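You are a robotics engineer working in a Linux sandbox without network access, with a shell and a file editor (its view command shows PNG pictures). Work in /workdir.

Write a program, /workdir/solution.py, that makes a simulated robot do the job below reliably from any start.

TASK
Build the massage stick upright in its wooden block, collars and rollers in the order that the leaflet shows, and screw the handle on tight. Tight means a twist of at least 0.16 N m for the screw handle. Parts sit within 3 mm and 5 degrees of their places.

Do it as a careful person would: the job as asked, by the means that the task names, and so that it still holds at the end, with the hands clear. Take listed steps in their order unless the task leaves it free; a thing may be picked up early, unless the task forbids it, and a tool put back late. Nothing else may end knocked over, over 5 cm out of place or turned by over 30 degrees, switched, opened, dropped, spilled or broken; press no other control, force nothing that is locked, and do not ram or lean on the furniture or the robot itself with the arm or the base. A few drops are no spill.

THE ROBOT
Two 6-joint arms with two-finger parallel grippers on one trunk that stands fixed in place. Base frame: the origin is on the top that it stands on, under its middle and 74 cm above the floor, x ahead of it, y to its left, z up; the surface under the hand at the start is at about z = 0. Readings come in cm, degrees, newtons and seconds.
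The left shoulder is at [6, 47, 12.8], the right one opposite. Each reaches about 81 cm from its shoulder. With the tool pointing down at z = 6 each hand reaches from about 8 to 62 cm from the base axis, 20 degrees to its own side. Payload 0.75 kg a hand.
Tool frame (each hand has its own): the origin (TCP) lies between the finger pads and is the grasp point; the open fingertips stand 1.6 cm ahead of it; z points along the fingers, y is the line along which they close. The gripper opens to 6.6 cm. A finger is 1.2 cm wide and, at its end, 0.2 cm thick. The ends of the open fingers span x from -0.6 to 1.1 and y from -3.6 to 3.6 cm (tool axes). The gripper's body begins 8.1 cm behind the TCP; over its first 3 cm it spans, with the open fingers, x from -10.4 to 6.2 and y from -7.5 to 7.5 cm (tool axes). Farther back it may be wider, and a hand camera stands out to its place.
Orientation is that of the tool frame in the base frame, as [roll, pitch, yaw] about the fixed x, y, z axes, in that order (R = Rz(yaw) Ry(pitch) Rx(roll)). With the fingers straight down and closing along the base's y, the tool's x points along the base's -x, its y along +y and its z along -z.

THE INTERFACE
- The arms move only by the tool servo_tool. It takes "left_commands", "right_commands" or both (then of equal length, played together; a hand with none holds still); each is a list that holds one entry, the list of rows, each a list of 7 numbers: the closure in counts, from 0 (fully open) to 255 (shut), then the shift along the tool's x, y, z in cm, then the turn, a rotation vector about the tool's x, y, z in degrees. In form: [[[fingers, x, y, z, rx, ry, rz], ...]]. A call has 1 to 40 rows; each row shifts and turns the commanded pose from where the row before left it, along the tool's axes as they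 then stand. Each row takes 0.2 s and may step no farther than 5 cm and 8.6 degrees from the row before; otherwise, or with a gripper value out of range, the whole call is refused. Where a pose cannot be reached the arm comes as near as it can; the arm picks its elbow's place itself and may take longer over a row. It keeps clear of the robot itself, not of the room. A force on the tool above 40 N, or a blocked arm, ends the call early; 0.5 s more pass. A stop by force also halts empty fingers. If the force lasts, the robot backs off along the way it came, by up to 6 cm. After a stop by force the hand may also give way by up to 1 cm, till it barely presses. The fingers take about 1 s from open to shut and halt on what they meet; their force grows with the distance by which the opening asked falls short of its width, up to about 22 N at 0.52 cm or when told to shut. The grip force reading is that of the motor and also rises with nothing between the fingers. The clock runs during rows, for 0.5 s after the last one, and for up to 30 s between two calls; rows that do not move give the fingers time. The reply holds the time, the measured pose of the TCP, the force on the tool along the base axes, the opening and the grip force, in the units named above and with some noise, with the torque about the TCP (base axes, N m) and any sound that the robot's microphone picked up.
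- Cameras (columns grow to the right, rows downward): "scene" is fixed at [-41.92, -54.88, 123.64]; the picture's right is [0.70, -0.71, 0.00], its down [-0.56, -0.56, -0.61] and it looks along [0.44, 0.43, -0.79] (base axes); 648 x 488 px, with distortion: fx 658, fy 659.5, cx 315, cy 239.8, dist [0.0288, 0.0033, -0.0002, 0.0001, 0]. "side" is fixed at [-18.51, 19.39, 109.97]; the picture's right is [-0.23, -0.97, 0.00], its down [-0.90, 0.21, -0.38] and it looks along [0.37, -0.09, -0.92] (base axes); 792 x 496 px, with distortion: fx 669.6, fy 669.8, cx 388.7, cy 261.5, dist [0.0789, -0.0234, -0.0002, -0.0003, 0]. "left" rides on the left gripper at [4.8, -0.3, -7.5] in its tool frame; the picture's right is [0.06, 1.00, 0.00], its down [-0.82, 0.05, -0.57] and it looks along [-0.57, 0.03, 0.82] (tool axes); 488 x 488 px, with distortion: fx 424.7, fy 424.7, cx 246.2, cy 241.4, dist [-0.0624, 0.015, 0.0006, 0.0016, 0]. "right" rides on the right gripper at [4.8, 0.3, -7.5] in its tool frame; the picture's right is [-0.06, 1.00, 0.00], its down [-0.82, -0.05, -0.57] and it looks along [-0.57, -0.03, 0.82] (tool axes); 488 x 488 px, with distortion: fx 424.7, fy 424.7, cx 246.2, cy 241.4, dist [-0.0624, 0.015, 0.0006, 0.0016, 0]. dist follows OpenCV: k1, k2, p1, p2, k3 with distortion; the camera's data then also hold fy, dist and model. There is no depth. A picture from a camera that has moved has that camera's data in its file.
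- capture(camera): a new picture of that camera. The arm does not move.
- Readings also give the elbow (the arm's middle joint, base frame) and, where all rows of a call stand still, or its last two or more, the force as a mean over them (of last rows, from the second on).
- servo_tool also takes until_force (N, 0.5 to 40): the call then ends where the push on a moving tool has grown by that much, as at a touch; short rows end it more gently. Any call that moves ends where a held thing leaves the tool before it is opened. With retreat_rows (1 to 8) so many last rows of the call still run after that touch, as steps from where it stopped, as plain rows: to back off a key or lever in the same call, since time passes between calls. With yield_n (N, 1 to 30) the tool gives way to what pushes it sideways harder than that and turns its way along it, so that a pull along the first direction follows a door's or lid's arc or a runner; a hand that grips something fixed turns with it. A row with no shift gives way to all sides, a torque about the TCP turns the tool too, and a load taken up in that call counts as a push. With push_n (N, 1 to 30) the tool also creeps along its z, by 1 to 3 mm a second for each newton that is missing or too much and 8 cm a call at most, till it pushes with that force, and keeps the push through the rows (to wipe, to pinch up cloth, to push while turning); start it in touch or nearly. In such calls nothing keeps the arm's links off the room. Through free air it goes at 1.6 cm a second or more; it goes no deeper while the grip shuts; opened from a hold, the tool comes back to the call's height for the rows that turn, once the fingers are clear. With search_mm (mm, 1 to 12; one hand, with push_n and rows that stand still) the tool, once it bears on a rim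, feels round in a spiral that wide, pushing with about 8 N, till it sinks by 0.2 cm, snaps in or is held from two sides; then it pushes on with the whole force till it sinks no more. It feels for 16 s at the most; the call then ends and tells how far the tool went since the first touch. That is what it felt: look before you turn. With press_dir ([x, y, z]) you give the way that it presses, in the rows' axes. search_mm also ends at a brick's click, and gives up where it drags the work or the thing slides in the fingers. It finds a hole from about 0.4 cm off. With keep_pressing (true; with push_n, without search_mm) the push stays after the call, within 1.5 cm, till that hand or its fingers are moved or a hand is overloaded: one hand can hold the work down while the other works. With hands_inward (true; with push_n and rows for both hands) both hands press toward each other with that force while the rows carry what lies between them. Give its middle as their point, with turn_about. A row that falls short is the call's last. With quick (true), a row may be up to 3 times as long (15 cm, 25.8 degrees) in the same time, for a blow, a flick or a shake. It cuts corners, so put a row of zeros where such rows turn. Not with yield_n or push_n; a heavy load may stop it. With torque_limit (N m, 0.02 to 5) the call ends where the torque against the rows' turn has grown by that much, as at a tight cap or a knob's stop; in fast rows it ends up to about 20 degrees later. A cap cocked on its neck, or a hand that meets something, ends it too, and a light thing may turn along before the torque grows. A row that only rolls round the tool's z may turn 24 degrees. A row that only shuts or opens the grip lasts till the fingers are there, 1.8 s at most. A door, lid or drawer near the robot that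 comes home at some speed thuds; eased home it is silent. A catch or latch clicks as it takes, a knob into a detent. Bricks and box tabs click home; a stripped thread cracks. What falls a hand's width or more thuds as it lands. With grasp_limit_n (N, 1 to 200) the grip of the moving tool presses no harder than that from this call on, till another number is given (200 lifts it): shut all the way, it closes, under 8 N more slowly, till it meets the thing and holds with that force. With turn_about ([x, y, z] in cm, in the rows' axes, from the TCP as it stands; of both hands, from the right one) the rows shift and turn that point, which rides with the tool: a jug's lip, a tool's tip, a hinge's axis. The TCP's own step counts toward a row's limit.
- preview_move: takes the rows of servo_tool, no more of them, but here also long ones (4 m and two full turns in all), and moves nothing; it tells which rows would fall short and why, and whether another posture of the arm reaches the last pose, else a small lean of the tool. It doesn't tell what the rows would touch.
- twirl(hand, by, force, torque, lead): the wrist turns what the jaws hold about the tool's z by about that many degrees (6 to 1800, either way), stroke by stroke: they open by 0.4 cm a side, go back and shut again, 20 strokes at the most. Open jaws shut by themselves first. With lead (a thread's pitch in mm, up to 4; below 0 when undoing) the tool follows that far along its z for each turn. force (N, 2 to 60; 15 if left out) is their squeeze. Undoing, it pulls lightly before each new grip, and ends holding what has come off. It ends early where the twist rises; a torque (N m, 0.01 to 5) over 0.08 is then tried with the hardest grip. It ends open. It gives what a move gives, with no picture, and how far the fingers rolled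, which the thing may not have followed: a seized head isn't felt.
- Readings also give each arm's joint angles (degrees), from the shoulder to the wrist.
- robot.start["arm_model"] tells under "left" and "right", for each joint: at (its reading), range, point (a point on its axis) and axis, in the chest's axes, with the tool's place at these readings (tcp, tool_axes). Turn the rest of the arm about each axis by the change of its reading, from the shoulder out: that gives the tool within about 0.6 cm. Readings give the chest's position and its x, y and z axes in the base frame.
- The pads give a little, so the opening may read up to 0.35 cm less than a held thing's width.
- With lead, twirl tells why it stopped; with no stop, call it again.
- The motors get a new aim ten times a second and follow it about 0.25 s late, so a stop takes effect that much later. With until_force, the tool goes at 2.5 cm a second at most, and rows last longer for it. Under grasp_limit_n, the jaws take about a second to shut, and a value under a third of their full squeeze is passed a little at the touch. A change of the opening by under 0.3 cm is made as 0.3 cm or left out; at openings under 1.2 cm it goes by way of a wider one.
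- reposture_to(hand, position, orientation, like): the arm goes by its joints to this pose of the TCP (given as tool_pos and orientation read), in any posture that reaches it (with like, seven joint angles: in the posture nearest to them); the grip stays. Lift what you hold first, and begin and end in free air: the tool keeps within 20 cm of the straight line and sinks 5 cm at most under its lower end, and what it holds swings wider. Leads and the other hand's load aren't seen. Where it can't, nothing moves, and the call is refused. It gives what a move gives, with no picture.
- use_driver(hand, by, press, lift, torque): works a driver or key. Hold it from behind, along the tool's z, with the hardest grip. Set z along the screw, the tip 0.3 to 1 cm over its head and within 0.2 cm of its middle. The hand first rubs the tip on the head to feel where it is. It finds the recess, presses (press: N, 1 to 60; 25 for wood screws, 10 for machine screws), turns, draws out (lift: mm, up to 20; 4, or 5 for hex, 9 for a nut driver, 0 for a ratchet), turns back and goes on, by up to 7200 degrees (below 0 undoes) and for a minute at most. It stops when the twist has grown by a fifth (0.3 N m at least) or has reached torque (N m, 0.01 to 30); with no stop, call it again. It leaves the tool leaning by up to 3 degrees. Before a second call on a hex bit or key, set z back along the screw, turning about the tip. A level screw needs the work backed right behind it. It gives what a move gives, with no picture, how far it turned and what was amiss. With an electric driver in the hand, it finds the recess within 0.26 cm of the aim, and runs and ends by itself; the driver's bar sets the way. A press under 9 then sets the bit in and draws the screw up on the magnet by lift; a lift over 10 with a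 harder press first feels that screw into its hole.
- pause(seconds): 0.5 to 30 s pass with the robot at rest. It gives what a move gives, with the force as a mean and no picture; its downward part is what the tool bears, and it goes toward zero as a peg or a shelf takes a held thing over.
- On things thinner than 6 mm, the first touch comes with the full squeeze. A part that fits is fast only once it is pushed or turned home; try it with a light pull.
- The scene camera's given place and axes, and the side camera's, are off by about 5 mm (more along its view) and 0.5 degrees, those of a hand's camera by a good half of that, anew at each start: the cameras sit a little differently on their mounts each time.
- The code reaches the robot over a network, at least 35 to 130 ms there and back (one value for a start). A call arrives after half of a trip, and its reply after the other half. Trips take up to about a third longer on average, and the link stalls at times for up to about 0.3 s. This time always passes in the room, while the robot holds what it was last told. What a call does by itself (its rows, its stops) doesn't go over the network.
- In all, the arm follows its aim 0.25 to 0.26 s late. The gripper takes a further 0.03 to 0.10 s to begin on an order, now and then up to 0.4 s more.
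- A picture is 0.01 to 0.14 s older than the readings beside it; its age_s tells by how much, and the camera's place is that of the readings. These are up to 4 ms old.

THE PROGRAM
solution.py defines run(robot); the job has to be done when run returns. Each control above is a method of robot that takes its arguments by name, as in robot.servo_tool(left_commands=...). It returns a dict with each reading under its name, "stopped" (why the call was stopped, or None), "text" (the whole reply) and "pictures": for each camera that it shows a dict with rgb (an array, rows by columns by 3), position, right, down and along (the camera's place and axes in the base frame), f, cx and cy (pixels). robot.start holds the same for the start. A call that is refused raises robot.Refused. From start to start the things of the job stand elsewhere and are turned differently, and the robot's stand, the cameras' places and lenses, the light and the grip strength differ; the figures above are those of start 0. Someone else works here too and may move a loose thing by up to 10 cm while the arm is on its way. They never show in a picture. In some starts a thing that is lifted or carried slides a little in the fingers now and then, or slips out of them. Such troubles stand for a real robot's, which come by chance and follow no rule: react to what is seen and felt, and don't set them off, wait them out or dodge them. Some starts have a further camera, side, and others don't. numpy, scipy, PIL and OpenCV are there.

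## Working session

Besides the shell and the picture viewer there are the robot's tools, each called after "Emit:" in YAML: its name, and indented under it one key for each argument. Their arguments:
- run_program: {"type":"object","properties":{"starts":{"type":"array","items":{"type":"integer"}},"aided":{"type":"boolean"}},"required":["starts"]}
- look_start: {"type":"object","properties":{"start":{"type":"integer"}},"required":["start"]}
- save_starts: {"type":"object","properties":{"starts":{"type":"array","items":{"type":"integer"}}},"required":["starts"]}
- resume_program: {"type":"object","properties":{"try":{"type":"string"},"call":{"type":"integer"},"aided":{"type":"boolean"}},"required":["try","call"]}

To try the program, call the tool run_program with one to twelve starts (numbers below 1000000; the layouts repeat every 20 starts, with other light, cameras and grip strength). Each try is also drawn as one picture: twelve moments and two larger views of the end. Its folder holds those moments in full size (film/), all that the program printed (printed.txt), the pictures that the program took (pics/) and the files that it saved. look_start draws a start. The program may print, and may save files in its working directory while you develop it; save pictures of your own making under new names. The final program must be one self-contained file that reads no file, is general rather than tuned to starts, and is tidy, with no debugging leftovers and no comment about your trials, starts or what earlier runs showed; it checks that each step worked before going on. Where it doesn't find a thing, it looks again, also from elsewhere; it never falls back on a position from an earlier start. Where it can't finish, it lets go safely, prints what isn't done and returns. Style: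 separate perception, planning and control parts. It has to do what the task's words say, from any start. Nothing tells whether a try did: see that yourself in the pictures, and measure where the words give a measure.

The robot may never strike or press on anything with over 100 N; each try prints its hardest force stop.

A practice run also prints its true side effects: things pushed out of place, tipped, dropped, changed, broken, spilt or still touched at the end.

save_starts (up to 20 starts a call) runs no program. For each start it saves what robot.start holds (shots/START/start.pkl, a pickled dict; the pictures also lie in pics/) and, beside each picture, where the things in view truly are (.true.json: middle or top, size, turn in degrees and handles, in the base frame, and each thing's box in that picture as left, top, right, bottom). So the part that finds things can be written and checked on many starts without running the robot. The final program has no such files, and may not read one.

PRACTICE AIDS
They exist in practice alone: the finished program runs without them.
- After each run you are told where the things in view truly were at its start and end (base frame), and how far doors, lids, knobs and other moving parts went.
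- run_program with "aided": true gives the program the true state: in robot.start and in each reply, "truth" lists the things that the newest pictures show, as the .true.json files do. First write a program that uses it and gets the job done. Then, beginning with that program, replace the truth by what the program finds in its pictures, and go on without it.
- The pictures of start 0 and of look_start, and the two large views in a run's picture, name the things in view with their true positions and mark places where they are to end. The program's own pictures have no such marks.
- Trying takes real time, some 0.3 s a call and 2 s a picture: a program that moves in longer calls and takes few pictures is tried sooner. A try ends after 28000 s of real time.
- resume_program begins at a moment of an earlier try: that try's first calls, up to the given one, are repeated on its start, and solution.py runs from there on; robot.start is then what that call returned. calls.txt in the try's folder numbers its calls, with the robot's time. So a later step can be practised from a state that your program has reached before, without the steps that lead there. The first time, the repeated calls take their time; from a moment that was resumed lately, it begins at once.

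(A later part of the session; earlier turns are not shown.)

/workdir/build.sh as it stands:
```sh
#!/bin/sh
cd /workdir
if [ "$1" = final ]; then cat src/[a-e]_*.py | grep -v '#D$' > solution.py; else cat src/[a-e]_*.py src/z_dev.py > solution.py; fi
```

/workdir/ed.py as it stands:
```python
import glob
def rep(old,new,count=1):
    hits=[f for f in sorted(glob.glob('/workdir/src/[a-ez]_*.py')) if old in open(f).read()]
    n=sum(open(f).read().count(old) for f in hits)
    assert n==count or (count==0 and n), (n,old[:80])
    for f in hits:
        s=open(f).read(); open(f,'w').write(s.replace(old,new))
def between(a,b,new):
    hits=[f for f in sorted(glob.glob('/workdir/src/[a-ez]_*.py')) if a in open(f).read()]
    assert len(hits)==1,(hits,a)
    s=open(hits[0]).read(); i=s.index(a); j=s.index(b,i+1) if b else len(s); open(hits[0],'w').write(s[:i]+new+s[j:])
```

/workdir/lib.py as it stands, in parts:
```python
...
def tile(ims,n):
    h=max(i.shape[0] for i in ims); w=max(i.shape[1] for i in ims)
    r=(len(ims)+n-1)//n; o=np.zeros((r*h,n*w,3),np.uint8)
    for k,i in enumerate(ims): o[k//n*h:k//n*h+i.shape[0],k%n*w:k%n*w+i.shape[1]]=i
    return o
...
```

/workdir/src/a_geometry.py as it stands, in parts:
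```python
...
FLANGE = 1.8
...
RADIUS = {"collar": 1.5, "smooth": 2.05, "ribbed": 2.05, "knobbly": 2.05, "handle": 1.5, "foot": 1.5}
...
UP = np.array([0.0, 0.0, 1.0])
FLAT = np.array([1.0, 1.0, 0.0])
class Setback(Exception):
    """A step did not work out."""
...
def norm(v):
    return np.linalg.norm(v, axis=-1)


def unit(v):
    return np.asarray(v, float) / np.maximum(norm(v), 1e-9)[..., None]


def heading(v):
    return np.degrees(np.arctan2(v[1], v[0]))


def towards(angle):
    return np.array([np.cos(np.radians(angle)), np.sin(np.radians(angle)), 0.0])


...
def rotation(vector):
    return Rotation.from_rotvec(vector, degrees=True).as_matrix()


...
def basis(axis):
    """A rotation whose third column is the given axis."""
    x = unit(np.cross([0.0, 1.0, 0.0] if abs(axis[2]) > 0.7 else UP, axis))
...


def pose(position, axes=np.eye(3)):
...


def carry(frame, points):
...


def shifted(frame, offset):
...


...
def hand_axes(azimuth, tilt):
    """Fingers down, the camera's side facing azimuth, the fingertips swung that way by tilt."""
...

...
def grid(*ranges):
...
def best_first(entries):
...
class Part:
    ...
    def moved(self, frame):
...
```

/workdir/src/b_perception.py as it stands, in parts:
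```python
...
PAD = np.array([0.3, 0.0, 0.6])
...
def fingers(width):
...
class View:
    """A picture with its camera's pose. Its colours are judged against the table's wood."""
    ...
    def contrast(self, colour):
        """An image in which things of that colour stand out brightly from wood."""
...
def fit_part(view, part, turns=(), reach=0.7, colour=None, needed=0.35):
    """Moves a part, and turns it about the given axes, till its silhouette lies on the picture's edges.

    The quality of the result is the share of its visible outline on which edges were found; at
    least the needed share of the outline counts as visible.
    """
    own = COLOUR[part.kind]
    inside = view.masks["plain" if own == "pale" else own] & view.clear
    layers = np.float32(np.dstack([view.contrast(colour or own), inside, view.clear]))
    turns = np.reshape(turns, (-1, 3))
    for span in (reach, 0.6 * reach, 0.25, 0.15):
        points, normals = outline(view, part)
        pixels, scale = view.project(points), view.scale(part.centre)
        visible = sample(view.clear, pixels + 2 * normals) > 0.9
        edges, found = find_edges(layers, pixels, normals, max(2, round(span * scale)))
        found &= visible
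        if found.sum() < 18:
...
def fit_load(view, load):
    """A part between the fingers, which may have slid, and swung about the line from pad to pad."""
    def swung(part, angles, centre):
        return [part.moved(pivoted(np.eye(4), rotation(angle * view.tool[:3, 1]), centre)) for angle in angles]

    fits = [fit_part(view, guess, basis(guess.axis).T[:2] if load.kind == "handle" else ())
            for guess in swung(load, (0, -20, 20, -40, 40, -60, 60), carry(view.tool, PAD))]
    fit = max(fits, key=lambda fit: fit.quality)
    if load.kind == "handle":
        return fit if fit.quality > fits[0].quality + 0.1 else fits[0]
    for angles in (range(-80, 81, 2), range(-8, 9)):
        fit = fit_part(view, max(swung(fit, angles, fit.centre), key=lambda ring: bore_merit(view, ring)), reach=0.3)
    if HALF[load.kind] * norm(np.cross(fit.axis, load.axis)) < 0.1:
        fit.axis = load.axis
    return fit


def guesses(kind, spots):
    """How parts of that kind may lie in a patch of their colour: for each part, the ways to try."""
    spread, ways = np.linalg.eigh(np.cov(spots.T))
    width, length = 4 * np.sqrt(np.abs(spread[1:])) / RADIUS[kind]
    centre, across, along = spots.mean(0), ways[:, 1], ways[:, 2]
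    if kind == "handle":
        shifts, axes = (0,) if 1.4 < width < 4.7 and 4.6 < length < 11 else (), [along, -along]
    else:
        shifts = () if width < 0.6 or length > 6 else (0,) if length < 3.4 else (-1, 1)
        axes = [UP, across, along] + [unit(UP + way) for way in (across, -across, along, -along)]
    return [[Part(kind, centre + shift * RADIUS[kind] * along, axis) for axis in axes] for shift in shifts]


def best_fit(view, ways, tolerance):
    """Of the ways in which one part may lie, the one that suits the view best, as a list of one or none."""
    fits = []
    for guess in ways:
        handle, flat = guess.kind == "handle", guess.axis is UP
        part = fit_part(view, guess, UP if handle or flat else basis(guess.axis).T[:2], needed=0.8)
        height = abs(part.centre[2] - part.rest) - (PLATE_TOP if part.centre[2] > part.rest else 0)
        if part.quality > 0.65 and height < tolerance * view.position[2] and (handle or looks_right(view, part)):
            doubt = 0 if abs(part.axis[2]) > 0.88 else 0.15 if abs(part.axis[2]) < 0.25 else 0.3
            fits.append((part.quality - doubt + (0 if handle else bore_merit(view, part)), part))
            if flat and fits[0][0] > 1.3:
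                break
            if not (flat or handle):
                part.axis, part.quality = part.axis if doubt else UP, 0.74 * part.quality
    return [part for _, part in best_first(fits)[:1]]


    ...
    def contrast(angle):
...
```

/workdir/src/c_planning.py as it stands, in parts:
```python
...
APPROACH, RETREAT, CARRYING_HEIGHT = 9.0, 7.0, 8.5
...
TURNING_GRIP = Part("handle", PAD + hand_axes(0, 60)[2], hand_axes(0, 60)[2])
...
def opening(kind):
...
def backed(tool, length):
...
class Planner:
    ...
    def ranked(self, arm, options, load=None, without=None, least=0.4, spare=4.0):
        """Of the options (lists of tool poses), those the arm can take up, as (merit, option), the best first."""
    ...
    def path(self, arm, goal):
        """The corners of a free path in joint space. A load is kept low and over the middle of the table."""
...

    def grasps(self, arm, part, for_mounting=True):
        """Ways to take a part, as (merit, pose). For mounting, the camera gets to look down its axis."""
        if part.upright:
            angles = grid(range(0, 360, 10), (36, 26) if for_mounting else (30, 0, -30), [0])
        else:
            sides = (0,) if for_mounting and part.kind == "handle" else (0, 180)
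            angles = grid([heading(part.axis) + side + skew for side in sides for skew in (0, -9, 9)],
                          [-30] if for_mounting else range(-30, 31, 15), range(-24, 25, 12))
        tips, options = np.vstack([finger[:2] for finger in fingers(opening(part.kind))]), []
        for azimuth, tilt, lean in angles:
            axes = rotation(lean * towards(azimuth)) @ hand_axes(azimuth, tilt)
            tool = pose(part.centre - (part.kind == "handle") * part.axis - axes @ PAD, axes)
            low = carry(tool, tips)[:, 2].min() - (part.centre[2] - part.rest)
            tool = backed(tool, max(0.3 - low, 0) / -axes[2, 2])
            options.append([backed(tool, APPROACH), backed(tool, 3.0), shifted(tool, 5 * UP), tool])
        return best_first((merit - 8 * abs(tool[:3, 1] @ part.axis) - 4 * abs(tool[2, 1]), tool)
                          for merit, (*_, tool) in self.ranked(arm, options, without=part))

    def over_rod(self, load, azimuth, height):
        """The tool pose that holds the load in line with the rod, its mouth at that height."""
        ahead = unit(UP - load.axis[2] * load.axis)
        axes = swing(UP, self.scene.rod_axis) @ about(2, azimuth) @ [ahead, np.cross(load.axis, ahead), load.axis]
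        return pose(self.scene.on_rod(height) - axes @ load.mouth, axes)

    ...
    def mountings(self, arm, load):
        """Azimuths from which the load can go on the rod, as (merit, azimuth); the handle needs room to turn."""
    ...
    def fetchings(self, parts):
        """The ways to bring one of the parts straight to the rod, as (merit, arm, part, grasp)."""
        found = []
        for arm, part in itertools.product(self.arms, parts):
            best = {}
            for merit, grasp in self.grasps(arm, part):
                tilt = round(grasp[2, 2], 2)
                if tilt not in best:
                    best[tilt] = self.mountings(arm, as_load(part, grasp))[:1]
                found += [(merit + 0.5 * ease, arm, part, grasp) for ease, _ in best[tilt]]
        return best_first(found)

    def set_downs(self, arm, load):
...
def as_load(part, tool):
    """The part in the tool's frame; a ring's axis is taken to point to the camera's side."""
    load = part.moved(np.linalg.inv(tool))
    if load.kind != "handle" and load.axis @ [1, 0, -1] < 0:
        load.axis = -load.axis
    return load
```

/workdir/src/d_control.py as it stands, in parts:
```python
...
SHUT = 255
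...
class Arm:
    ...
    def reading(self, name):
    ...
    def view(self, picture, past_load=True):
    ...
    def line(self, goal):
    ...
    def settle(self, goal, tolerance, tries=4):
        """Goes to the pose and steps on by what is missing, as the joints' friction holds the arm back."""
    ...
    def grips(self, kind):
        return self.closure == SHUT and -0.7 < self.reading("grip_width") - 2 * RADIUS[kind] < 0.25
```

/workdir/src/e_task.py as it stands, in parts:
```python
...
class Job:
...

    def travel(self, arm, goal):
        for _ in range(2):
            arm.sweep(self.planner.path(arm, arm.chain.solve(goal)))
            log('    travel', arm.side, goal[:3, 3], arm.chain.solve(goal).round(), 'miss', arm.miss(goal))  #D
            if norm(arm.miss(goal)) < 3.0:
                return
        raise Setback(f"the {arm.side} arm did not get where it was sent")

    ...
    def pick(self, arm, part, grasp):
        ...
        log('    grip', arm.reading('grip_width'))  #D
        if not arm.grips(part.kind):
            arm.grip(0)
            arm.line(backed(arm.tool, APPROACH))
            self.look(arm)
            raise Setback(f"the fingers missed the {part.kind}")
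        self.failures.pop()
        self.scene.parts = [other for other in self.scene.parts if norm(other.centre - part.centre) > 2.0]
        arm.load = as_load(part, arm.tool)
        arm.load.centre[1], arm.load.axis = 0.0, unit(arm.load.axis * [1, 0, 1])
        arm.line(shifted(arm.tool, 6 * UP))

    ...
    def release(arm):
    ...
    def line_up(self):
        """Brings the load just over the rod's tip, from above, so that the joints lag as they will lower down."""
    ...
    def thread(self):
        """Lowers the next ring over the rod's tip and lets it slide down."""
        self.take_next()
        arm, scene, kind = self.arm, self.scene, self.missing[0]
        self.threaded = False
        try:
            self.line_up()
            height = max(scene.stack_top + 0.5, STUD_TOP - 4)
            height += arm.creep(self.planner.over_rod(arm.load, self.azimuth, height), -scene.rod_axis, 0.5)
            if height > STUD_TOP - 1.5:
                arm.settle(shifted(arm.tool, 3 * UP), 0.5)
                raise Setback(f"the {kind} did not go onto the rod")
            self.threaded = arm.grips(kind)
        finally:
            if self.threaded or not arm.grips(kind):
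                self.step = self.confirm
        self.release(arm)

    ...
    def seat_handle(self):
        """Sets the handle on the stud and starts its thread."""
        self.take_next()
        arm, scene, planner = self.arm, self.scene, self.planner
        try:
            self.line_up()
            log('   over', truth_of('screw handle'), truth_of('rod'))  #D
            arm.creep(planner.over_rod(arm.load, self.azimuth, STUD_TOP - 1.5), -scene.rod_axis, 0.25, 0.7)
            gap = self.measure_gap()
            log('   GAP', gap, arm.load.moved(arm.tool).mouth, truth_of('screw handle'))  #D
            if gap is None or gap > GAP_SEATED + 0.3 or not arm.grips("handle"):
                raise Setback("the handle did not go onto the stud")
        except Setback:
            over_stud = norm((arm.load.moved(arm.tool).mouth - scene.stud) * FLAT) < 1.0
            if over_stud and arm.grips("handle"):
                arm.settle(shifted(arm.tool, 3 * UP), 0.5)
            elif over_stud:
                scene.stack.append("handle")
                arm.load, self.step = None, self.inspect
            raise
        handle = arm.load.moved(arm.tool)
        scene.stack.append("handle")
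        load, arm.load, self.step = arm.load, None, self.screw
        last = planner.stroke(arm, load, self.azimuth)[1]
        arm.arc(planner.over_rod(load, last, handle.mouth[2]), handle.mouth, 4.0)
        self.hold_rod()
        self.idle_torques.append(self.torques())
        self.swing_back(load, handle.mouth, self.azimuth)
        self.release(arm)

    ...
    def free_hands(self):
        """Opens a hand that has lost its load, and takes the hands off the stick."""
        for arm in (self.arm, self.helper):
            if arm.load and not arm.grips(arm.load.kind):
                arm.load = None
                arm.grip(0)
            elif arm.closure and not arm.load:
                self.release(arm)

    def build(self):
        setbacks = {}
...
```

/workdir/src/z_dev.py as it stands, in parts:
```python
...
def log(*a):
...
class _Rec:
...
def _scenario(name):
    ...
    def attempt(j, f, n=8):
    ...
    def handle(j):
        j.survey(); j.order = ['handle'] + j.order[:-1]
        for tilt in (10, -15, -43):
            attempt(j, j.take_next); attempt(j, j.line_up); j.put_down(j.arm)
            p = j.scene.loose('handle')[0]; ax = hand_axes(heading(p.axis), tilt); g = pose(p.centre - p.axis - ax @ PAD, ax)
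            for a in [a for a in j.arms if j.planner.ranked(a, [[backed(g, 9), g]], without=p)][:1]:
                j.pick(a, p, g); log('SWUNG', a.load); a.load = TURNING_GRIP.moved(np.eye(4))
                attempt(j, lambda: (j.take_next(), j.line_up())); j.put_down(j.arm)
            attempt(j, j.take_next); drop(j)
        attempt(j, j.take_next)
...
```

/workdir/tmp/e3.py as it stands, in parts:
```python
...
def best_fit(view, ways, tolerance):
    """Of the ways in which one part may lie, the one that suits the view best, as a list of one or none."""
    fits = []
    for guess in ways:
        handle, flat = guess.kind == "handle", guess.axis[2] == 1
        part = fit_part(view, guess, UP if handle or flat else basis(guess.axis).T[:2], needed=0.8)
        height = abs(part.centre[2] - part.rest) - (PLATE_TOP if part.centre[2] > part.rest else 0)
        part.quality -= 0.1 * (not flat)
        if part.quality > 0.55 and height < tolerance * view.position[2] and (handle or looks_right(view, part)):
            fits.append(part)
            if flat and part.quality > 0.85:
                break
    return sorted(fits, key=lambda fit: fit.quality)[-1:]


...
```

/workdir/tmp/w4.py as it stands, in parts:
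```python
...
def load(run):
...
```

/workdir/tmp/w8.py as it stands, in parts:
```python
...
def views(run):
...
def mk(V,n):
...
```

```bash
cd /workdir && head -20 tmp/w4.py; cat > tmp/y1.py <<'EOF'
import sys,re; sys.path.insert(0,'/workdir/tmp')
from w8 import *
import w4
D=[]
for run in ['015_start3','015_start8','017_start22','017_start30','017_start36','018_start1017','021_start1005','021_start2015','021_start2016']:
    V,S=w4.load(run) if run<'018' else views(run)
    for l in open(f'runs/{run}/log.txt'):
        m=re.match(r'\[(\d+)\] +(load|pick|regrip) handle\[(.*?)\]\[(.*?)\]',l)
        if m and int(m[1]) in V:
            n=int(m[1]); 
            if m[2]=='regrip' and n%7: continue
            t=[t for t in S[n]['truth'] if 'screw' in t['name']]
            D.append((run,n,m[2],V[n],np.array(m[3].split(),float),np.array(m[4].split(),float),t and t[0]))
pickle.dump(D,open('tmp/handles.pkl','wb')); print(len(D))
EOF
python tmp/y1.py; cat > tmp/y2.py <<'EOF'
import sys,re; sys.path.insert(0,'/workdir/tmp')
from w8 import *
D=pickle.load(open('tmp/handles.pkl','rb')); out=[]
old=View.contrast
def new(s,c): return np.minimum(s.cool,.2)-.5*np.clip(s.grey,.6,1.5) if c=='dark' else old(s,c)
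for run,n,what,v,c,a,t in D:
    res=[]
    for k in range(3):
        View.contrast=new if k==2 else old
        w=mk({0:v},0); p=Part('handle',c,unit(a))
        if k: w.masks['dark']|=w.masks['plain']
        if what=='load': f=fit_load(w,TURNING_GRIP.moved(w.tool))
        else: f=fit_part(w,p.moved(pose([.2,.2,0])),UP if what=='pick' else basis(UP).T[:2])
        res.append(f"{f.centre-t['centre']} ti{np.degrees(np.arccos(f.axis[2]))-t['tilt']:.0f} q{f.quality:.2f}")
    print(run[-6:],n,what,' | '.join(res))
    if what=='load' and n%2: out+=[cv2.resize(w.rgb[:,:,::-1],(260,260)),cv2.resize(np.dstack([np.clip(400*(w.contrast('dark')+.7),0,255).astype(np.uint8)]*3),(260,260))]
cv2.imwrite('tmp/a.png',tile(out[:30],6))
EOF
python tmp/y2.py
```

```text
import sys,pickle; sys.path.insert(0,'/workdir')
from replay import *
from lib import *
G=fresh(); globals().update({k:G[k] for k in ('View','about','unit','FLAT','UP','sample','norm')})
def load(run):
    return pickle.load(open(f'tmp/{run}.v2.pkl','rb'))
def mk(V,n):
    p,f,w,c,t=V[n]; v=View(p,f,w); v.clear=c; v.tool=t; return v
GAPS=(('017_start22',(411,438,667)),('017_start30',(360,386,584)),('017_start36',(444,640)),('015_start3',(355,378,560)),('015_start8',(419,699)))
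if __name__=='__main__':
  ims=[]
  for run,ns in GAPS:
    V,S=load(run)
    for n in ns[:3 if run!='015_start8' else 1]:
        v=mk(V,n); s=S[n]; top=s['stud']+(26.6-28)*unit(s['stud']-s['foot'])
        h=np.arange(-2.2,3.4,.025); fr=about(2,np.array([-32,-27,-22,-17,17,22,27,32]))@unit((v.position-top)*FLAT)
        p=sample(np.log(v.tint),v.project(top+1.5*fr[:,None]+h[:,None]*UP)).mean(0)
        im=np.full((250,360,3),255,np.uint8)
        for x in range(-2,4): cv2.line(im,(int((x+2.2)*64),0),(int((x+2.2)*64),250),(200,200,200))
        for y in range(-2,2): cv2.line(im,(0,int(90-y*70)),(360,int(90-y*70)),(200,200,200))
83
start3 327 pick [-0.34  0.11 -0.04] ti-2 q1.00 | [-0.34  0.11 -0.04] ti-2 q1.00 | [-0.22  0.16 -0.1 ] ti-2 q0.97
start3 330 pick [-0.27  0.11 -0.04] ti-2 q0.91 | [-0.27  0.11 -0.04] ti-2 q0.91 | [-0.09  0.2  -0.09] ti-2 q0.88
start3 338 load [-0.26  0.1  -0.13] ti-2 q0.00 | [ 1.61 -0.78 -0.95] ti8 q0.27 | [ 0.54  0.02 -1.9 ] ti27 q0.18
start3 343 load [-0.35  0.16 -0.1 ] ti-0 q0.91 | [-0.35  0.16 -0.1 ] ti-0 q0.91 | [-0.31  0.13 -0.03] ti-0 q0.78
start3 358 load [-0.29  0.05 -0.06] ti-2 q0.00 | [-1.04 -0.13  4.01] ti74 q0.22 | [-0.29  0.05 -0.06] ti-2 q0.00
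start3 364 load [-0.34  0.14 -0.01] ti-0 q0.84 | [-0.34  0.14 -0.01] ti-0 q0.84 | [-0.29  0.12  0.07] ti-0 q0.78
start3 406 regrip [-0.29  0.09  0.05] ti0 q0.90 | [-0.28  0.08  0.04] ti0 q0.93 | [-0.23  0.08  0.1 ] ti0 q0.82
start3 462 regrip [-0.31  0.04  0.11] ti1 q0.93 | [-0.3   0.04  0.1 ] ti0 q0.94 | [-0.25  0.03  0.13] ti0 q0.89
start3 511 regrip [-0.28  0.07  0.06] ti1 q0.89 | [-0.28  0.07  0.06] ti0 q0.89 | [-0.23  0.06  0.11] ti0 q0.85
start8 387 pick [-0.13 -0.07 -0.01] ti-2 q0.99 | [-0.13 -0.07 -0.01] ti-2 q0.99 | [-0.04 -0.24 -0.11] ti-2 q0.86
start8 390 pick [-0.09 -0.25 -0.06] ti-2 q0.95 | [-0.09 -0.25 -0.06] ti-2 q0.95 | [ 0.   -0.38 -0.1 ] ti-2 q0.83
start8 400 load [-0.12  0.1  -0.46] ti-2 q0.00 | [-0.12  0.1  -0.46] ti-2 q0.00 | [-0.12  0.1  -0.46] ti-2 q0.00
start8 407 load [-0.18  0.11 -0.11] ti-0 q0.91 | [-0.18  0.11 -0.11] ti-0 q0.91 | [-0.15  0.07 -0.02] ti0 q0.76
start8 462 regrip [-0.17  0.11 -0.12] ti-0 q0.97 | [-0.17  0.11 -0.12] ti-0 q0.98 | [ 0.1  -0.01  0.19] ti2 q0.81
start8 497 regrip [-0.13  0.04 -0.1 ] ti0 q0.97 | [-0.13  0.04 -0.1 ] ti1 q0.98 | [-0.11  0.02 -0.03] ti0 q0.90
start8 546 regrip [-0.14  0.09 -0.08] ti-0 q0.97 | [-0.14  0.09 -0.07] ti-0 q0.98 | [-0.11  0.06 -0.02] ti-0 q0.90
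start8 588 regrip [-0.12  0.01 -0.08] ti1 q0.98 | [-0.12  0.01 -0.08] ti1 q0.99 | [-0.09 -0.02 -0.01] ti1 q0.93
start8 623 regrip [-0.14  0.07 -0.09] ti-0 q0.94 | [-0.14  0.07 -0.08] ti0 q0.96 | [ 0.01 -0.01  0.12] ti1 q0.84
start8 665 regrip [-0.12  0.02 -0.15] ti-0 q0.97 | [-0.12  0.02 -0.15] ti-0 q0.99 | [ 0.11 -0.09  0.16] ti2 q0.83
start8 686 regrip [-0.12  0.04 -0.06] ti-0 q0.98 | [-0.12  0.04 -0.05] ti-0 q0.99 | [-0.16  0.04 -0.07] ti0 q0.91
tart22 380 pick [-0.12 -0.19 -0.08] ti-2 q0.97 | [-0.12 -0.19 -0.08] ti-2 q0.97 | [ 0.01 -0.36 -0.2 ] ti-2 q0.88
tart22 382 pick [ 0.02 -0.36 -0.11] ti-2 q0.94 | [ 0.02 -0.36 -0.11] ti-2 q0.94 | [ 0.11 -0.47 -0.15] ti-2 q0.76
tart22 391 load [-0.23 -0.05 -0.42] ti-2 q0.00 | [ 0.58 -0.06 -0.2 ] ti25 q0.26 | [ 0.3   0.6  -0.19] ti40 q0.16
tart22 398 load [-0.22  0.02 -0.18] ti1 q1.00 | [-0.22  0.02 -0.18] ti1 q1.00 | [-0.19 -0.01 -0.13] ti0 q0.91
tart22 415 load [-0.29 -0.02 -0.35] ti-3 q0.00 | [2.06 0.34 0.01] ti19 q0.21 | [ 2.14  0.48 -1.01] ti26 q0.22
tart22 425 load [-0.26 -0.05 -0.14] ti-0 q0.92 | [-0.26 -0.05 -0.13] ti-0 q0.94 | [-0.21 -0.08 -0.08] ti-0 q0.97
tart22 455 regrip [-0.23 -0.07 -0.14] ti1 q0.92 | [-0.23 -0.07 -0.14] ti1 q0.92 | [-0.18 -0.08 -0.07] ti1 q0.89
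tart22 497 regrip [-0.28 -0.04 -0.22] ti0 q0.89 | [-0.28 -0.04 -0.22] ti0 q0.89 | [-0.23 -0.06 -0.14] ti0 q0.83
tart22 553 regrip [-0.21 -0.08 -0.17] ti0 q0.93 | [-0.21 -0.08 -0.17] ti0 q0.95 | [-0.17 -0.1  -0.1 ] ti0 q0.86
tart22 609 regrip [-0.28 -0.07 -0.1 ] ti0 q0.90 | [-0.28 -0.07 -0.1 ] ti0 q0.90 | [-0.22 -0.1  -0.04] ti0 q0.89
tart30 327 pick [ 0.26  0.23 -0.08] ti-2 q1.00 | [ 0.26  0.23 -0.08] ti-2 q1.00 | [-0.08  0.38 -0.3 ] ti-2 q0.79
tart30 329 pick [ 0.38  0.22 -0.12] ti-2 q0.84 | [ 0.34  0.24 -0.09] ti-2 q0.89 | [0.4  0.22 0.01] ti-2 q0.87
tart30 338 load [-0.12  0.19 -0.23] ti-2 q0.00 | [-0.12  0.19 -0.23] ti-2 q0.00 | [-0.12  0.19 -0.23] ti-2 q0.00
tart30 345 load [-0.16 -0.02 -0.08] ti-0 q0.90 | [-0.16 -0.02 -0.08] ti-0 q0.90 | [-0.17 -0.05 -0.03] ti-0 q0.87
tart30 366 load [1.32 2.73 5.45] ti84 q0.39 | [0.14 1.31 1.11] ti28 q0.39 | [-0.05  0.11 -0.17] ti-0 q0.00
tart30 373 load [ 0.11  0.02 -0.1 ] ti1 q0.90 | [ 0.11  0.02 -0.1 ] ti1 q0.90 | [ 0.14  0.   -0.03] ti1 q0.86
tart30 434 regrip [-0.01 -0.06 -0.11] ti0 q0.97 | [-0.01 -0.06 -0.11] ti0 q0.96 | [ 0.05 -0.07 -0.04] ti1 q0.87
tart30 476 regrip [ 0.03 -0.05 -0.16] ti0 q0.94 | [ 0.03 -0.05 -0.16] ti0 q0.95 | [ 0.1  -0.06 -0.09] ti0 q0.85
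tart30 518 regrip [ 0.04 -0.01 -0.11] ti1 q0.93 | [ 0.04 -0.01 -0.11] ti0 q0.94 | [ 0.1  -0.02 -0.06] ti0 q0.87
tart30 560 regrip [-0.01 -0.02 -0.11] ti0 q0.90 | [-0.01 -0.02 -0.11] ti0 q0.90 | [ 0.05 -0.03 -0.04] ti0 q0.93
tart36 407 pick [-0.48 -0.23 -0.1 ] ti-2 q0.94 | [-0.48 -0.23 -0.1 ] ti-2 q0.99 | [-0.18  0.12  0.28] ti-2 q0.90
tart36 409 pick [-0.56 -0.21 -0.1 ] ti-2 q0.87 | [-0.58 -0.23 -0.08] ti-2 q0.92 | [-0.46 -0.1   0.06] ti-2 q0.80
tart36 419 load [-0.51 -0.01 -0.08] ti-1 q0.82 | [-0.51 -0.01 -0.08] ti-1 q0.82 | [-0.53  0.02 -0.03] ti-1 q0.85
tart36 425 load [-0.55 -0.02 -0.08] ti-0 q0.84 | [-0.55 -0.02 -0.08] ti-0 q0.84 | [-0.58  0.01 -0.05] ti-0 q0.89
tart36 497 regrip [-0.58  0.05 -0.15] ti-0 q0.76 | [-0.58  0.05 -0.15] ti-0 q0.76 | [-0.63  0.06 -0.16] ti0 q0.64
tart36 539 regrip [-0.51  0.03 -0.16] ti-0 q0.77 | [-0.51  0.03 -0.16] ti-0 q0.77 | [-0.56  0.04 -0.15] ti-0 q0.66
tart36 581 regrip [-0.49  0.05 -0.12] ti-0 q0.74 | [-0.49  0.05 -0.12] ti-0 q0.74 | [-0.52  0.06 -0.1 ] ti-1 q0.65
tart36 623 regrip [-0.54  0.03 -0.12] ti-0 q0.83 | [-0.54  0.03 -0.12] ti-0 q0.83 | [-0.56  0.04 -0.1 ] ti-0 q0.64
rt1017 50 pick [ 0.18 -0.19 -0.12] ti-2 q0.96 | [ 0.18 -0.18 -0.12] ti-2 q0.99 | [0.52 0.06 0.23] ti-2 q0.82
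rt1017 53 pick [ 0.38 -0.02 -0.27] ti-2 q0.97 | [ 0.38 -0.02 -0.27] ti-2 q0.97 | [ 0.23 -0.16  0.02] ti-2 q0.86
rt1017 64 load [-0.02  0.47  1.45] ti60 q0.18 | [ 0.25 -1.13  5.77] ti38 q0.27 | [ 0.4   0.39 -1.18] ti49 q0.20
rt1017 72 load [ 0.35 -0.08 -0.08] ti1 q0.85 | [ 0.35 -0.08 -0.08] ti1 q0.85 | [ 0.45 -0.16 -0.01] ti-0 q0.86
rt1017 90 pick [ 0.29 -0.27 -0.14] ti-2 q1.00 | [ 0.29 -0.27 -0.14] ti-2 q1.00 | [ 0.32 -0.18 -0.18] ti-2 q0.94
rt1017 93 pick [ 0.37 -0.19 -0.16] ti-2 q0.97 | [ 0.37 -0.19 -0.16] ti-2 q0.97 | [ 0.43 -0.08 -0.18] ti-2 q0.93
rt1005 56 pick [-0.86  0.01 -0.06] ti-2 q0.86 | [-0.87  0.01 -0.04] ti-2 q0.95 | [-0.39  0.14  0.33] ti-2 q0.74
rt1005 58 pick [-0.68 -0.04 -0.22] ti-2 q0.96 | [-0.68 -0.04 -0.22] ti-2 q0.96 | [-0.88  0.01  0.06] ti-2 q0.87
rt1005 65 load [-0.77 -0.02 -0.09] ti-1 q0.90 | [-0.77 -0.01 -0.09] ti-1 q0.90 | [-0.21 -0.01  0.47] ti-4 q0.73
rt1005 68 load [ 0.6  -0.15  0.7 ] ti-1 q0.00 | [ 0.6  -0.15  0.7 ] ti-1 q0.00 | [ 0.6  -0.15  0.7 ] ti-1 q0.00
rt1005 75 load [ 0.13  0.12 -0.3 ] ti-0 q1.00 | [ 0.13  0.12 -0.3 ] ti-0 q1.00 | [ 0.17  0.08 -0.24] ti-0 q0.87
rt1005 92 pick [-0.02 -0.28 -0.2 ] ti-2 q1.00 | [-0.02 -0.28 -0.2 ] ti-2 q1.00 | [ 0.05 -0.24 -0.23] ti-2 q0.94
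rt1005 95 pick [ 0.07 -0.23 -0.27] ti-2 q0.98 | [ 0.07 -0.23 -0.27] ti-2 q0.98 | [ 0.25 -0.14 -0.33] ti-2 q0.94
rt1005 113 pick [ 0.09 -0.5  -0.26] ti-2 q1.00 | [ 0.09 -0.5  -0.26] ti-2 q1.00 | [ 0.08 -0.51 -0.24] ti-2 q0.91
rt1005 115 pick [ 0.18 -0.59 -0.27] ti-2 q0.94 | [ 0.18 -0.59 -0.27] ti-2 q0.94 | [ 0.27 -0.65 -0.3 ] ti-2 q0.85
rt1005 123 load [-0.99  0.28 -0.34] ti0 q0.99 | [ 0.04 -0.45 -0.3 ] ti-0 q0.89 | [ 0.03 -0.45 -0.29] ti0 q0.94
rt1005 126 load [ 0.38 -0.03 -0.11] ti-3 q0.00 | [ 0.38 -0.03 -0.11] ti-3 q0.00 | [ 0.38 -0.03 -0.11] ti-3 q0.00
rt1005 133 load [ 0.42  0.05 -0.02] ti3 q0.82 | [ 0.41  0.05 -0.02] ti3 q0.82 | [0.38 0.06 0.01] ti2 q0.73
rt2015 536 pick [-0.42 -0.27 -0.14] ti-2 q0.99 | [-0.42 -0.27 -0.14] ti-2 q0.99 | [-0.41 -0.19 -0.06] ti-2 q0.90
rt2015 538 pick [-0.46 -0.37 -0.12] ti-2 q0.91 | [-0.46 -0.38 -0.11] ti-2 q0.94 | [-0.46 -0.4  -0.09] ti-2 q0.86
rt2015 560 pick [-1.87 -1.88  0.06] ti90 q0.50 | [-1.87 -1.88  0.06] ti90 q0.50 | [-0.53 -0.57  0.33] ti90 q0.36
rt2015 565 pick [ 1.49  0.26 -1.59] ti90 q0.34 | [ 1.49  0.26 -1.59] ti90 q0.34 | [ 1.56  0.3  -1.39] ti90 q0.41
rt2015 570 pick [-1.99  0.12  0.36] ti90 q0.47 | [-1.99  0.12  0.36] ti90 q0.47 | [-2.11  0.14  0.39] ti90 q0.49
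rt2015 575 pick [ 1.91 -0.19 -1.89] ti90 q0.31 | [ 1.91 -0.19 -1.89] ti90 q0.31 | [ 1.54 -0.17 -1.47] ti90 q0.38
rt2015 582 pick [-0.65 -0.32  1.47] ti90 q0.52 | [-0.65 -0.32  1.47] ti90 q0.52 | [-2.2  -0.97  2.27] ti90 q0.51
rt2015 589 pick [ 2.45 -1.97 -1.86] ti89 q0.33 | [ 2.45 -1.97 -1.86] ti89 q0.33 | [ 2.47 -2.03 -2.3 ] ti89 q0.35
rt2015 600 pick [-2.13 -0.87  2.39] ti90 q0.55 | [-2.13 -0.87  2.39] ti90 q0.55 | [ 2.34  2.18 -3.05] ti90 q0.00
rt2015 627 pick [ 0.91  0.42 -2.7 ] ti90 q0.43 | [ 0.91  0.42 -2.7 ] ti90 q0.43 | [ 1.6   0.72 -2.19] ti90 q0.42
rt2016 562 pick [-0.65 -0.17 -0.31] ti-2 q0.85 | [-0.65 -0.17 -0.31] ti-2 q0.92 | [-0.44  0.09  0.02] ti-2 q0.92
rt2016 564 pick [-0.52 -0.08 -0.26] ti-2 q0.85 | [-0.52 -0.08 -0.26] ti-2 q0.85 | [-0.49 -0.03 -0.06] ti-2 q0.91
rt2016 580 pick [-0.58 -0.2  -0.25] ti-2 q0.84 | [-0.58 -0.19 -0.24] ti-2 q0.93 | [-0.76 -0.51 -0.37] ti-2 q0.87
rt2016 582 pick [-0.53 -0.12 -0.24] ti-2 q0.81 | [-0.54 -0.12 -0.24] ti-2 q0.81 | [-0.49 -0.29 -0.4 ] ti-2 q0.68
rt2016 589 load [-0.5  -0.11 -0.26] ti-2 q0.91 | [-0.5  -0.11 -0.26] ti-2 q0.93 | [-0.51 -0.02 -0.12] ti-1 q0.86
rt2016 592 load [-1.11  0.29  0.46] ti-2 q0.00 | [-1.11  0.29  0.46] ti-2 q0.00 | [-1.11  0.29  0.46] ti-2 q0.00
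rt2016 598 load [-0.6  -0.03 -0.14] ti0 q0.98 | [-0.6  -0.03 -0.14] ti0 q0.98 | [-0.64  0.   -0.1 ] ti0 q0.94
```

View /workdir/tmp/a.png

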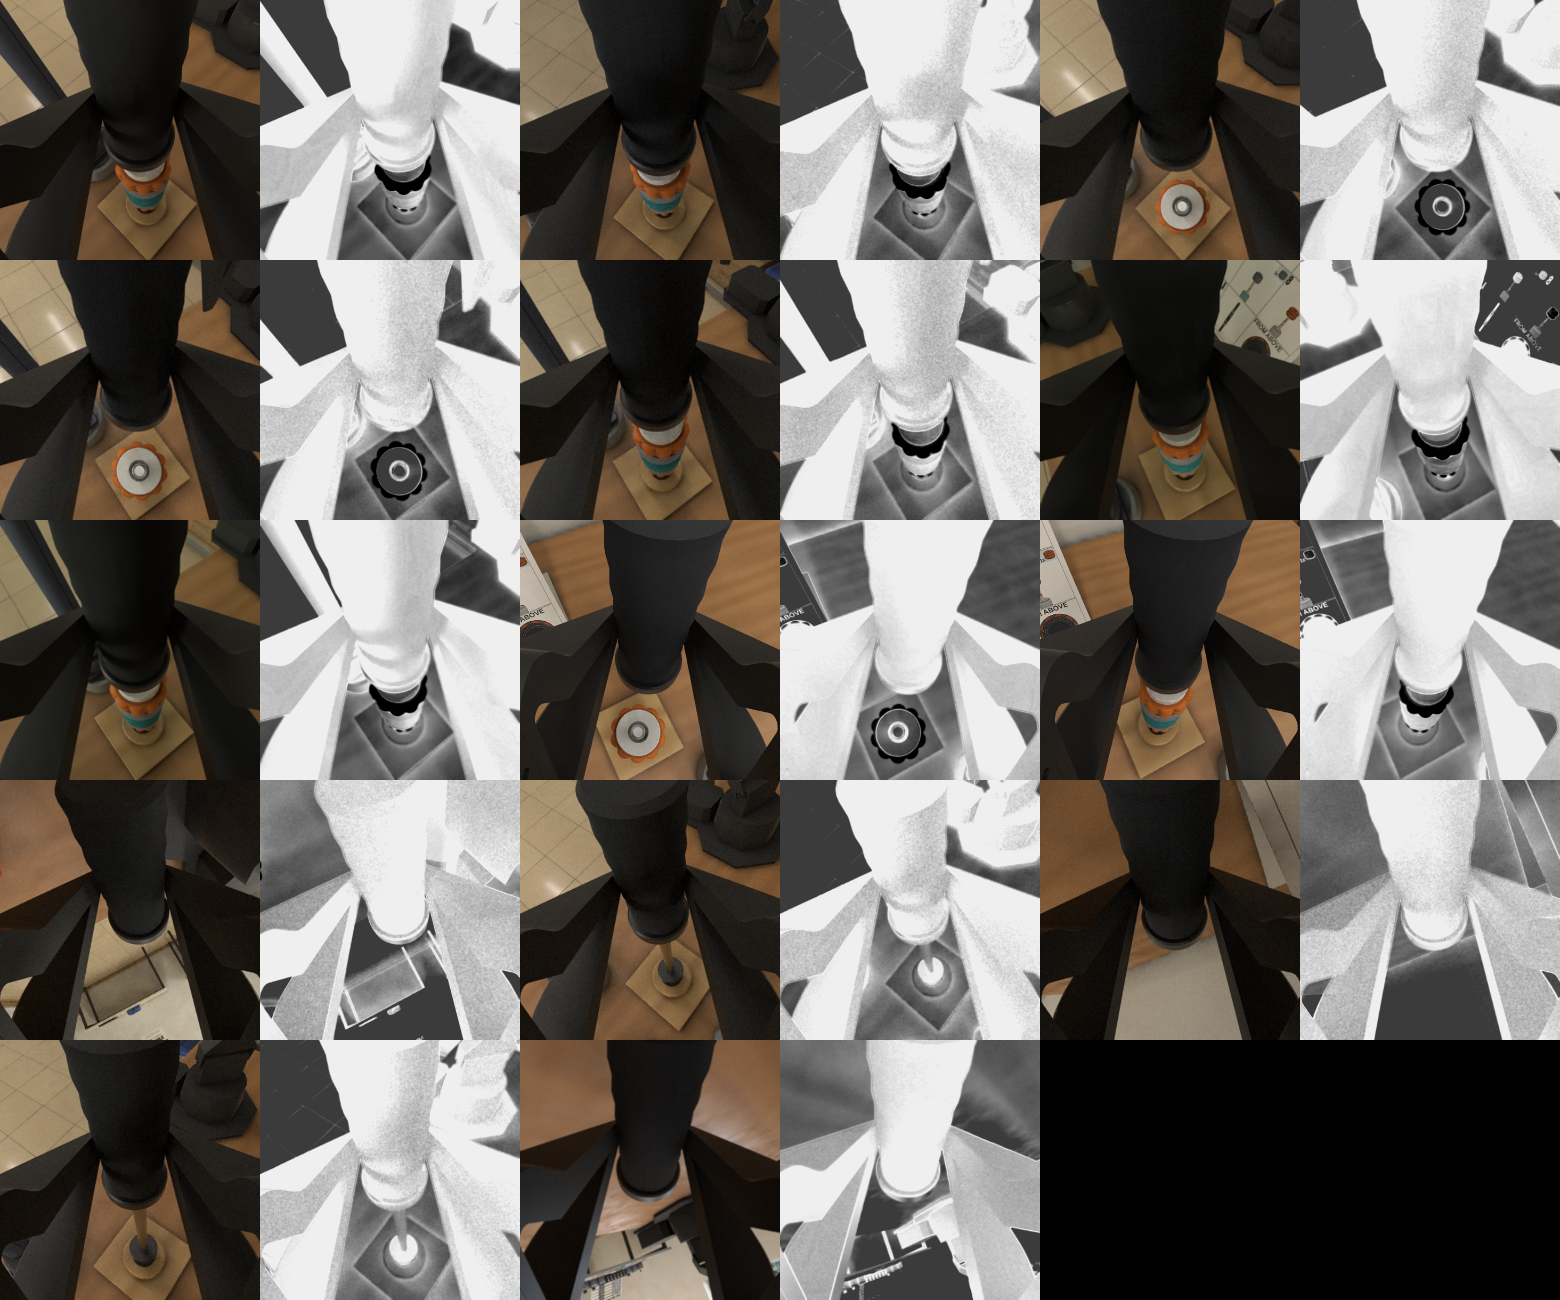

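```bash
cd /workdir && cat > tmp/e7.py <<'EOF'
import sys; sys.path.insert(0,'.')
from ed import *
rep('''    inside = view.masks["plain" if own == "pale" else own] & view.clear
''','''    inside = (view.masks[own] | view.masks["plain"] & (own in ("pale", "dark"))) & view.clear
''')
between('''    fits = [fit_part(view, guess, basis(guess.axis).T[:2] if load.kind''','''    fit = max(fits, key''','''    starts = swung(load, (0, -20, 20, -40, 40, -60, 60), carry(view.tool, PAD))
    starts += [load.moved(pose(slide * load.axis)) for slide in (-1.2, 1.2)]
    fits = [fit_part(view, start, basis(start.axis).T[:2] if load.kind == "handle" else ()) for start in starts]
''')
between('''    def grasps(self, arm, part''','''    def over_rod(''','''    def grasps(self, arm, part, for_mounting=True):
        """Ways to take a part, as (merit, pose). For mounting, the camera gets to look down its axis."""
        handle = part.kind == "handle"
        if part.upright:
            azimuths, tilts, leans, places = range(0, 360, 10), [60] if handle else [36, 26], [0], [-1]
        else:
            azimuths = heading(part.axis) + grid((0, 180), (0, -9, 9)).sum(1)
            tilts, leans, places = [-30], range(-24, 25, 12), [-1]
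        if not for_mounting:
            tilts, leans, places = [60] if handle and part.upright else range(-45, 46, 15), {*leans, -12, 12}, [-1, -2.7, 2.7]
        tips, options = np.vstack([finger[:2] for finger in fingers(opening(part.kind))]), []
        for azimuth, tilt, lean, place in grid(azimuths, tilts, leans, places if handle else [0]):
            axes = rotation(lean * towards(azimuth)) @ hand_axes(azimuth, tilt)
            tool = pose(part.centre + place * part.axis - axes @ PAD, axes)
            low = carry(tool, tips)[:, 2].min() - (part.centre[2] - part.rest)
            tool = backed(tool, max(0.3 - low, 0) / -axes[2, 2])
            options.append([backed(tool, APPROACH), backed(tool, 3.0), shifted(tool, 5 * UP), tool])
        return best_first((merit - 8 * abs(tool[:3, 1] @ part.axis) - 4 * abs(tool[2, 1]), tool) for merit, (*_, tool)
                          in self.ranked(arm, options, without=part, least=0.4 if for_mounting else 0.1))

''')
rep('''            for merit, grasp in self.grasps(arm, part):
                tilt = round(grasp[2, 2], 2)
                if tilt not in best:
                    best[tilt] = self.mountings(arm, as_load(part, grasp))[:1]
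                found += [(merit + 0.5 * ease, arm, part, grasp) for ease, _ in best[tilt]]
''','''            for merit, grasp in self.grasps(arm, part):
                load = gripped(part, grasp)
                slant = tuple(load.axis.round(1))
                if slant not in best:
                    best[slant] = self.mountings(arm, load)[:1]
                found += [(merit + 0.5 * ease, arm, part, grasp) for ease, _ in best[slant]]
''')
rep('''        load.axis = -load.axis
    return load
''','''        load.axis = -load.axis
    return load


def gripped(part, tool):
    """The load as the closing fingers square it up."""
    load = as_load(part, tool)
    return Part(load.kind, load.centre * [1, 0, 1], unit(load.axis * [1, 0, 1]))
''')
rep('''        arm.load = as_load(part, arm.tool)
        arm.load.centre[1], arm.load.axis = 0.0, unit(arm.load.axis * [1, 0, 1])
''','''        arm.load = gripped(part, arm.tool)
''')
rep('''        return self.closure == SHUT and -0.7 < self.reading("grip_width") - 2 * RADIUS[kind] < 0.25
''','''        widest = 2 * max(RADIUS[kind], FLANGE * (kind == "handle"))
        return self.closure == SHUT and 2 * RADIUS[kind] - 0.7 < self.reading("grip_width") < widest + 0.25
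''')
rep('''    def travel(self, arm, goal):
''','''    def at_stud(self, arm):
        if not arm.load:
            return False
        offset = arm.load.moved(arm.tool).mouth - self.scene.stud
        return norm(offset * FLAT) < 1.5 and offset[2] < 2.2

    def lift_off(self, arm):
        """Takes a load that is on the rod's tip, or just over it, straight up and clear."""
        for _ in range(4):
            if self.at_stud(arm):
                arm.line(shifted(arm.tool, 3 * UP))

    def travel(self, arm, goal):
        self.lift_off(arm)
''')
rep('''                arm.settle(shifted(arm.tool, 3 * UP), 0.5)
                raise Setback(f"the {kind} did not go onto the rod")''','''                raise Setback(f"the {kind} did not go onto the rod")''')
between('''            over_stud = norm((arm.load''','''                scene.stack.append("handle")
                arm.load, self.step = None''','''            if self.at_stud(arm) and not arm.grips("handle"):
''')
rep('''            elif arm.closure and not arm.load:
                self.release(arm)
''','''            elif arm.closure and not arm.load:
                self.release(arm)
            self.lift_off(arm)
''')
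rep('''        self.lift_off(arm)
        for _ in range(2):''','''        for _ in range(2):''')
rep("attempt(j, j.line_up); j.put_down","attempt(j, j.line_up); j.free_hands(); j.put_down")
rep("j.line_up())); j.put_down","j.line_up())); j.free_hands(); j.put_down")
rep('''(), [along, -along]
''','''(), [along, -along, UP, -UP]
''')
rep('''1.4 < width < 4.7 and 4.6 < length < 11''','''1.4 < width < 4.7 and 3.0 < length < 13''')
rep("handle, flat = guess.kind == \"handle\", guess.axis is UP","handle, flat = guess.kind == \"handle\", guess.axis[2] == 1")
EOF
python tmp/e7.py; ./build.sh; python tmp/x2.py 021_start2015 021_start2016 021_start2002 2>&1 | cut -c1-3000
```

```text
/workdir/tmp/x2.py:23: RuntimeWarning: invalid value encountered in arccos
  ti=min(m[0]['tilt'],180-m[0]['tilt']); e=np.degrees(np.arccos(abs(p.axis[2])))-ti
[(('collar', 'flat', False), 1), (('collar', 'flat', True), 58), (('collar', 'side', True), 6), (('fp', 'collar'), 4), (('fp', 'knobbly'), 3), (('fp', 'ribbed'), 6), (('handle', 'flat', True), 11), (('handle', 'side', False), 3), (('handle', 'side', True), 17), (('knobbly', 'flat', False), 1), (('knobbly', 'flat', True), 29), (('knobbly', 'lean', False), 1), (('knobbly', 'lean', True), 9), (('ribbed', 'flat', True), 34), (('ribbed', 'lean', True), 3), (('smooth', 'flat', True), 34)] 0.5053152303173117
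[('15', 46, 'collar', 0, 88, 169, 0.49), ('15', 128, 'collar', 0, 86, 106, 0.74), ('15', 132, 'collar', 0, 88, 169, 0.72), ('16', 67, 'collar', 90, -5, 107, 0.69), ('16', 113, 'collar', 90, -10, 90, 0.67), ('16', 169, 'collar', 90, -5, 89, 0.67), ('16', 190, 'collar', 90, -1, 90, 0.58), ('16', 241, 'collar', 90, -4, 88, 0.67), ('16', 279, 'collar', 90, -6, 88, 0.69), ('16', 297, 'collar', 90, -4, 88, 0.67), ('16', 297, 'ribbed', 26, 5, 57, 0.74), ('16', 300, 'ribbed', 26, -26, 59, 0.88), ('16', 302, 'ribbed', 26, -26, 59, 0.71), ('16', 358, 'collar', 90, -5, 89, 0.72), ('16', 397, 'collar', 90, -8, 113, 0.65), ('16', 399, 'collar', 90, -7, 110, 0.66), ('16', 432, 'collar', 90, -3, 88, 0.74), ('16', 456, 'collar', 90, -5, 89, 0.74), ('16', 459, 'collar', 90, -2, 90, 0.74), ('16', 461, 'collar', 90, -2, 90, 0.74), ('16', 512, 'collar', 90, -1, 87, 0.73), ('16', 515, 'collar', 90, -90, 90, 0.62), ('16', 518, 'collar', 90, 0, 89, 0.66), ('16', 521, 'collar', 90, -1, 90, 0.72), ('16', 524, 'collar', 90, -59, 161, 0.55), ('02', 144, 'knobbly', 42, -2, 80, 0.64), ('02', 160, 'knobbly', 42, 0, 68, 0.66), ('02', 180, 'knobbly', 42, -42, 69, 0.69), ('02', 199, 'knobbly', 42, 9, 74, 0.71), ('02', 217, 'knobbly', 42, -42, 69, 0.67), ('02', 221, 'knobbly', 42, 47, 106, 0.66), ('02', 240, 'knobbly', 42, -2, 80, 0.65), ('02', 297, 'knobbly', 42, -3, 80, 0.66), ('02', 332, 'knobbly', 42, 3, 69, 0.64), ('02', 385, 'knobbly', 42, 1, 67, 0.66)]
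```

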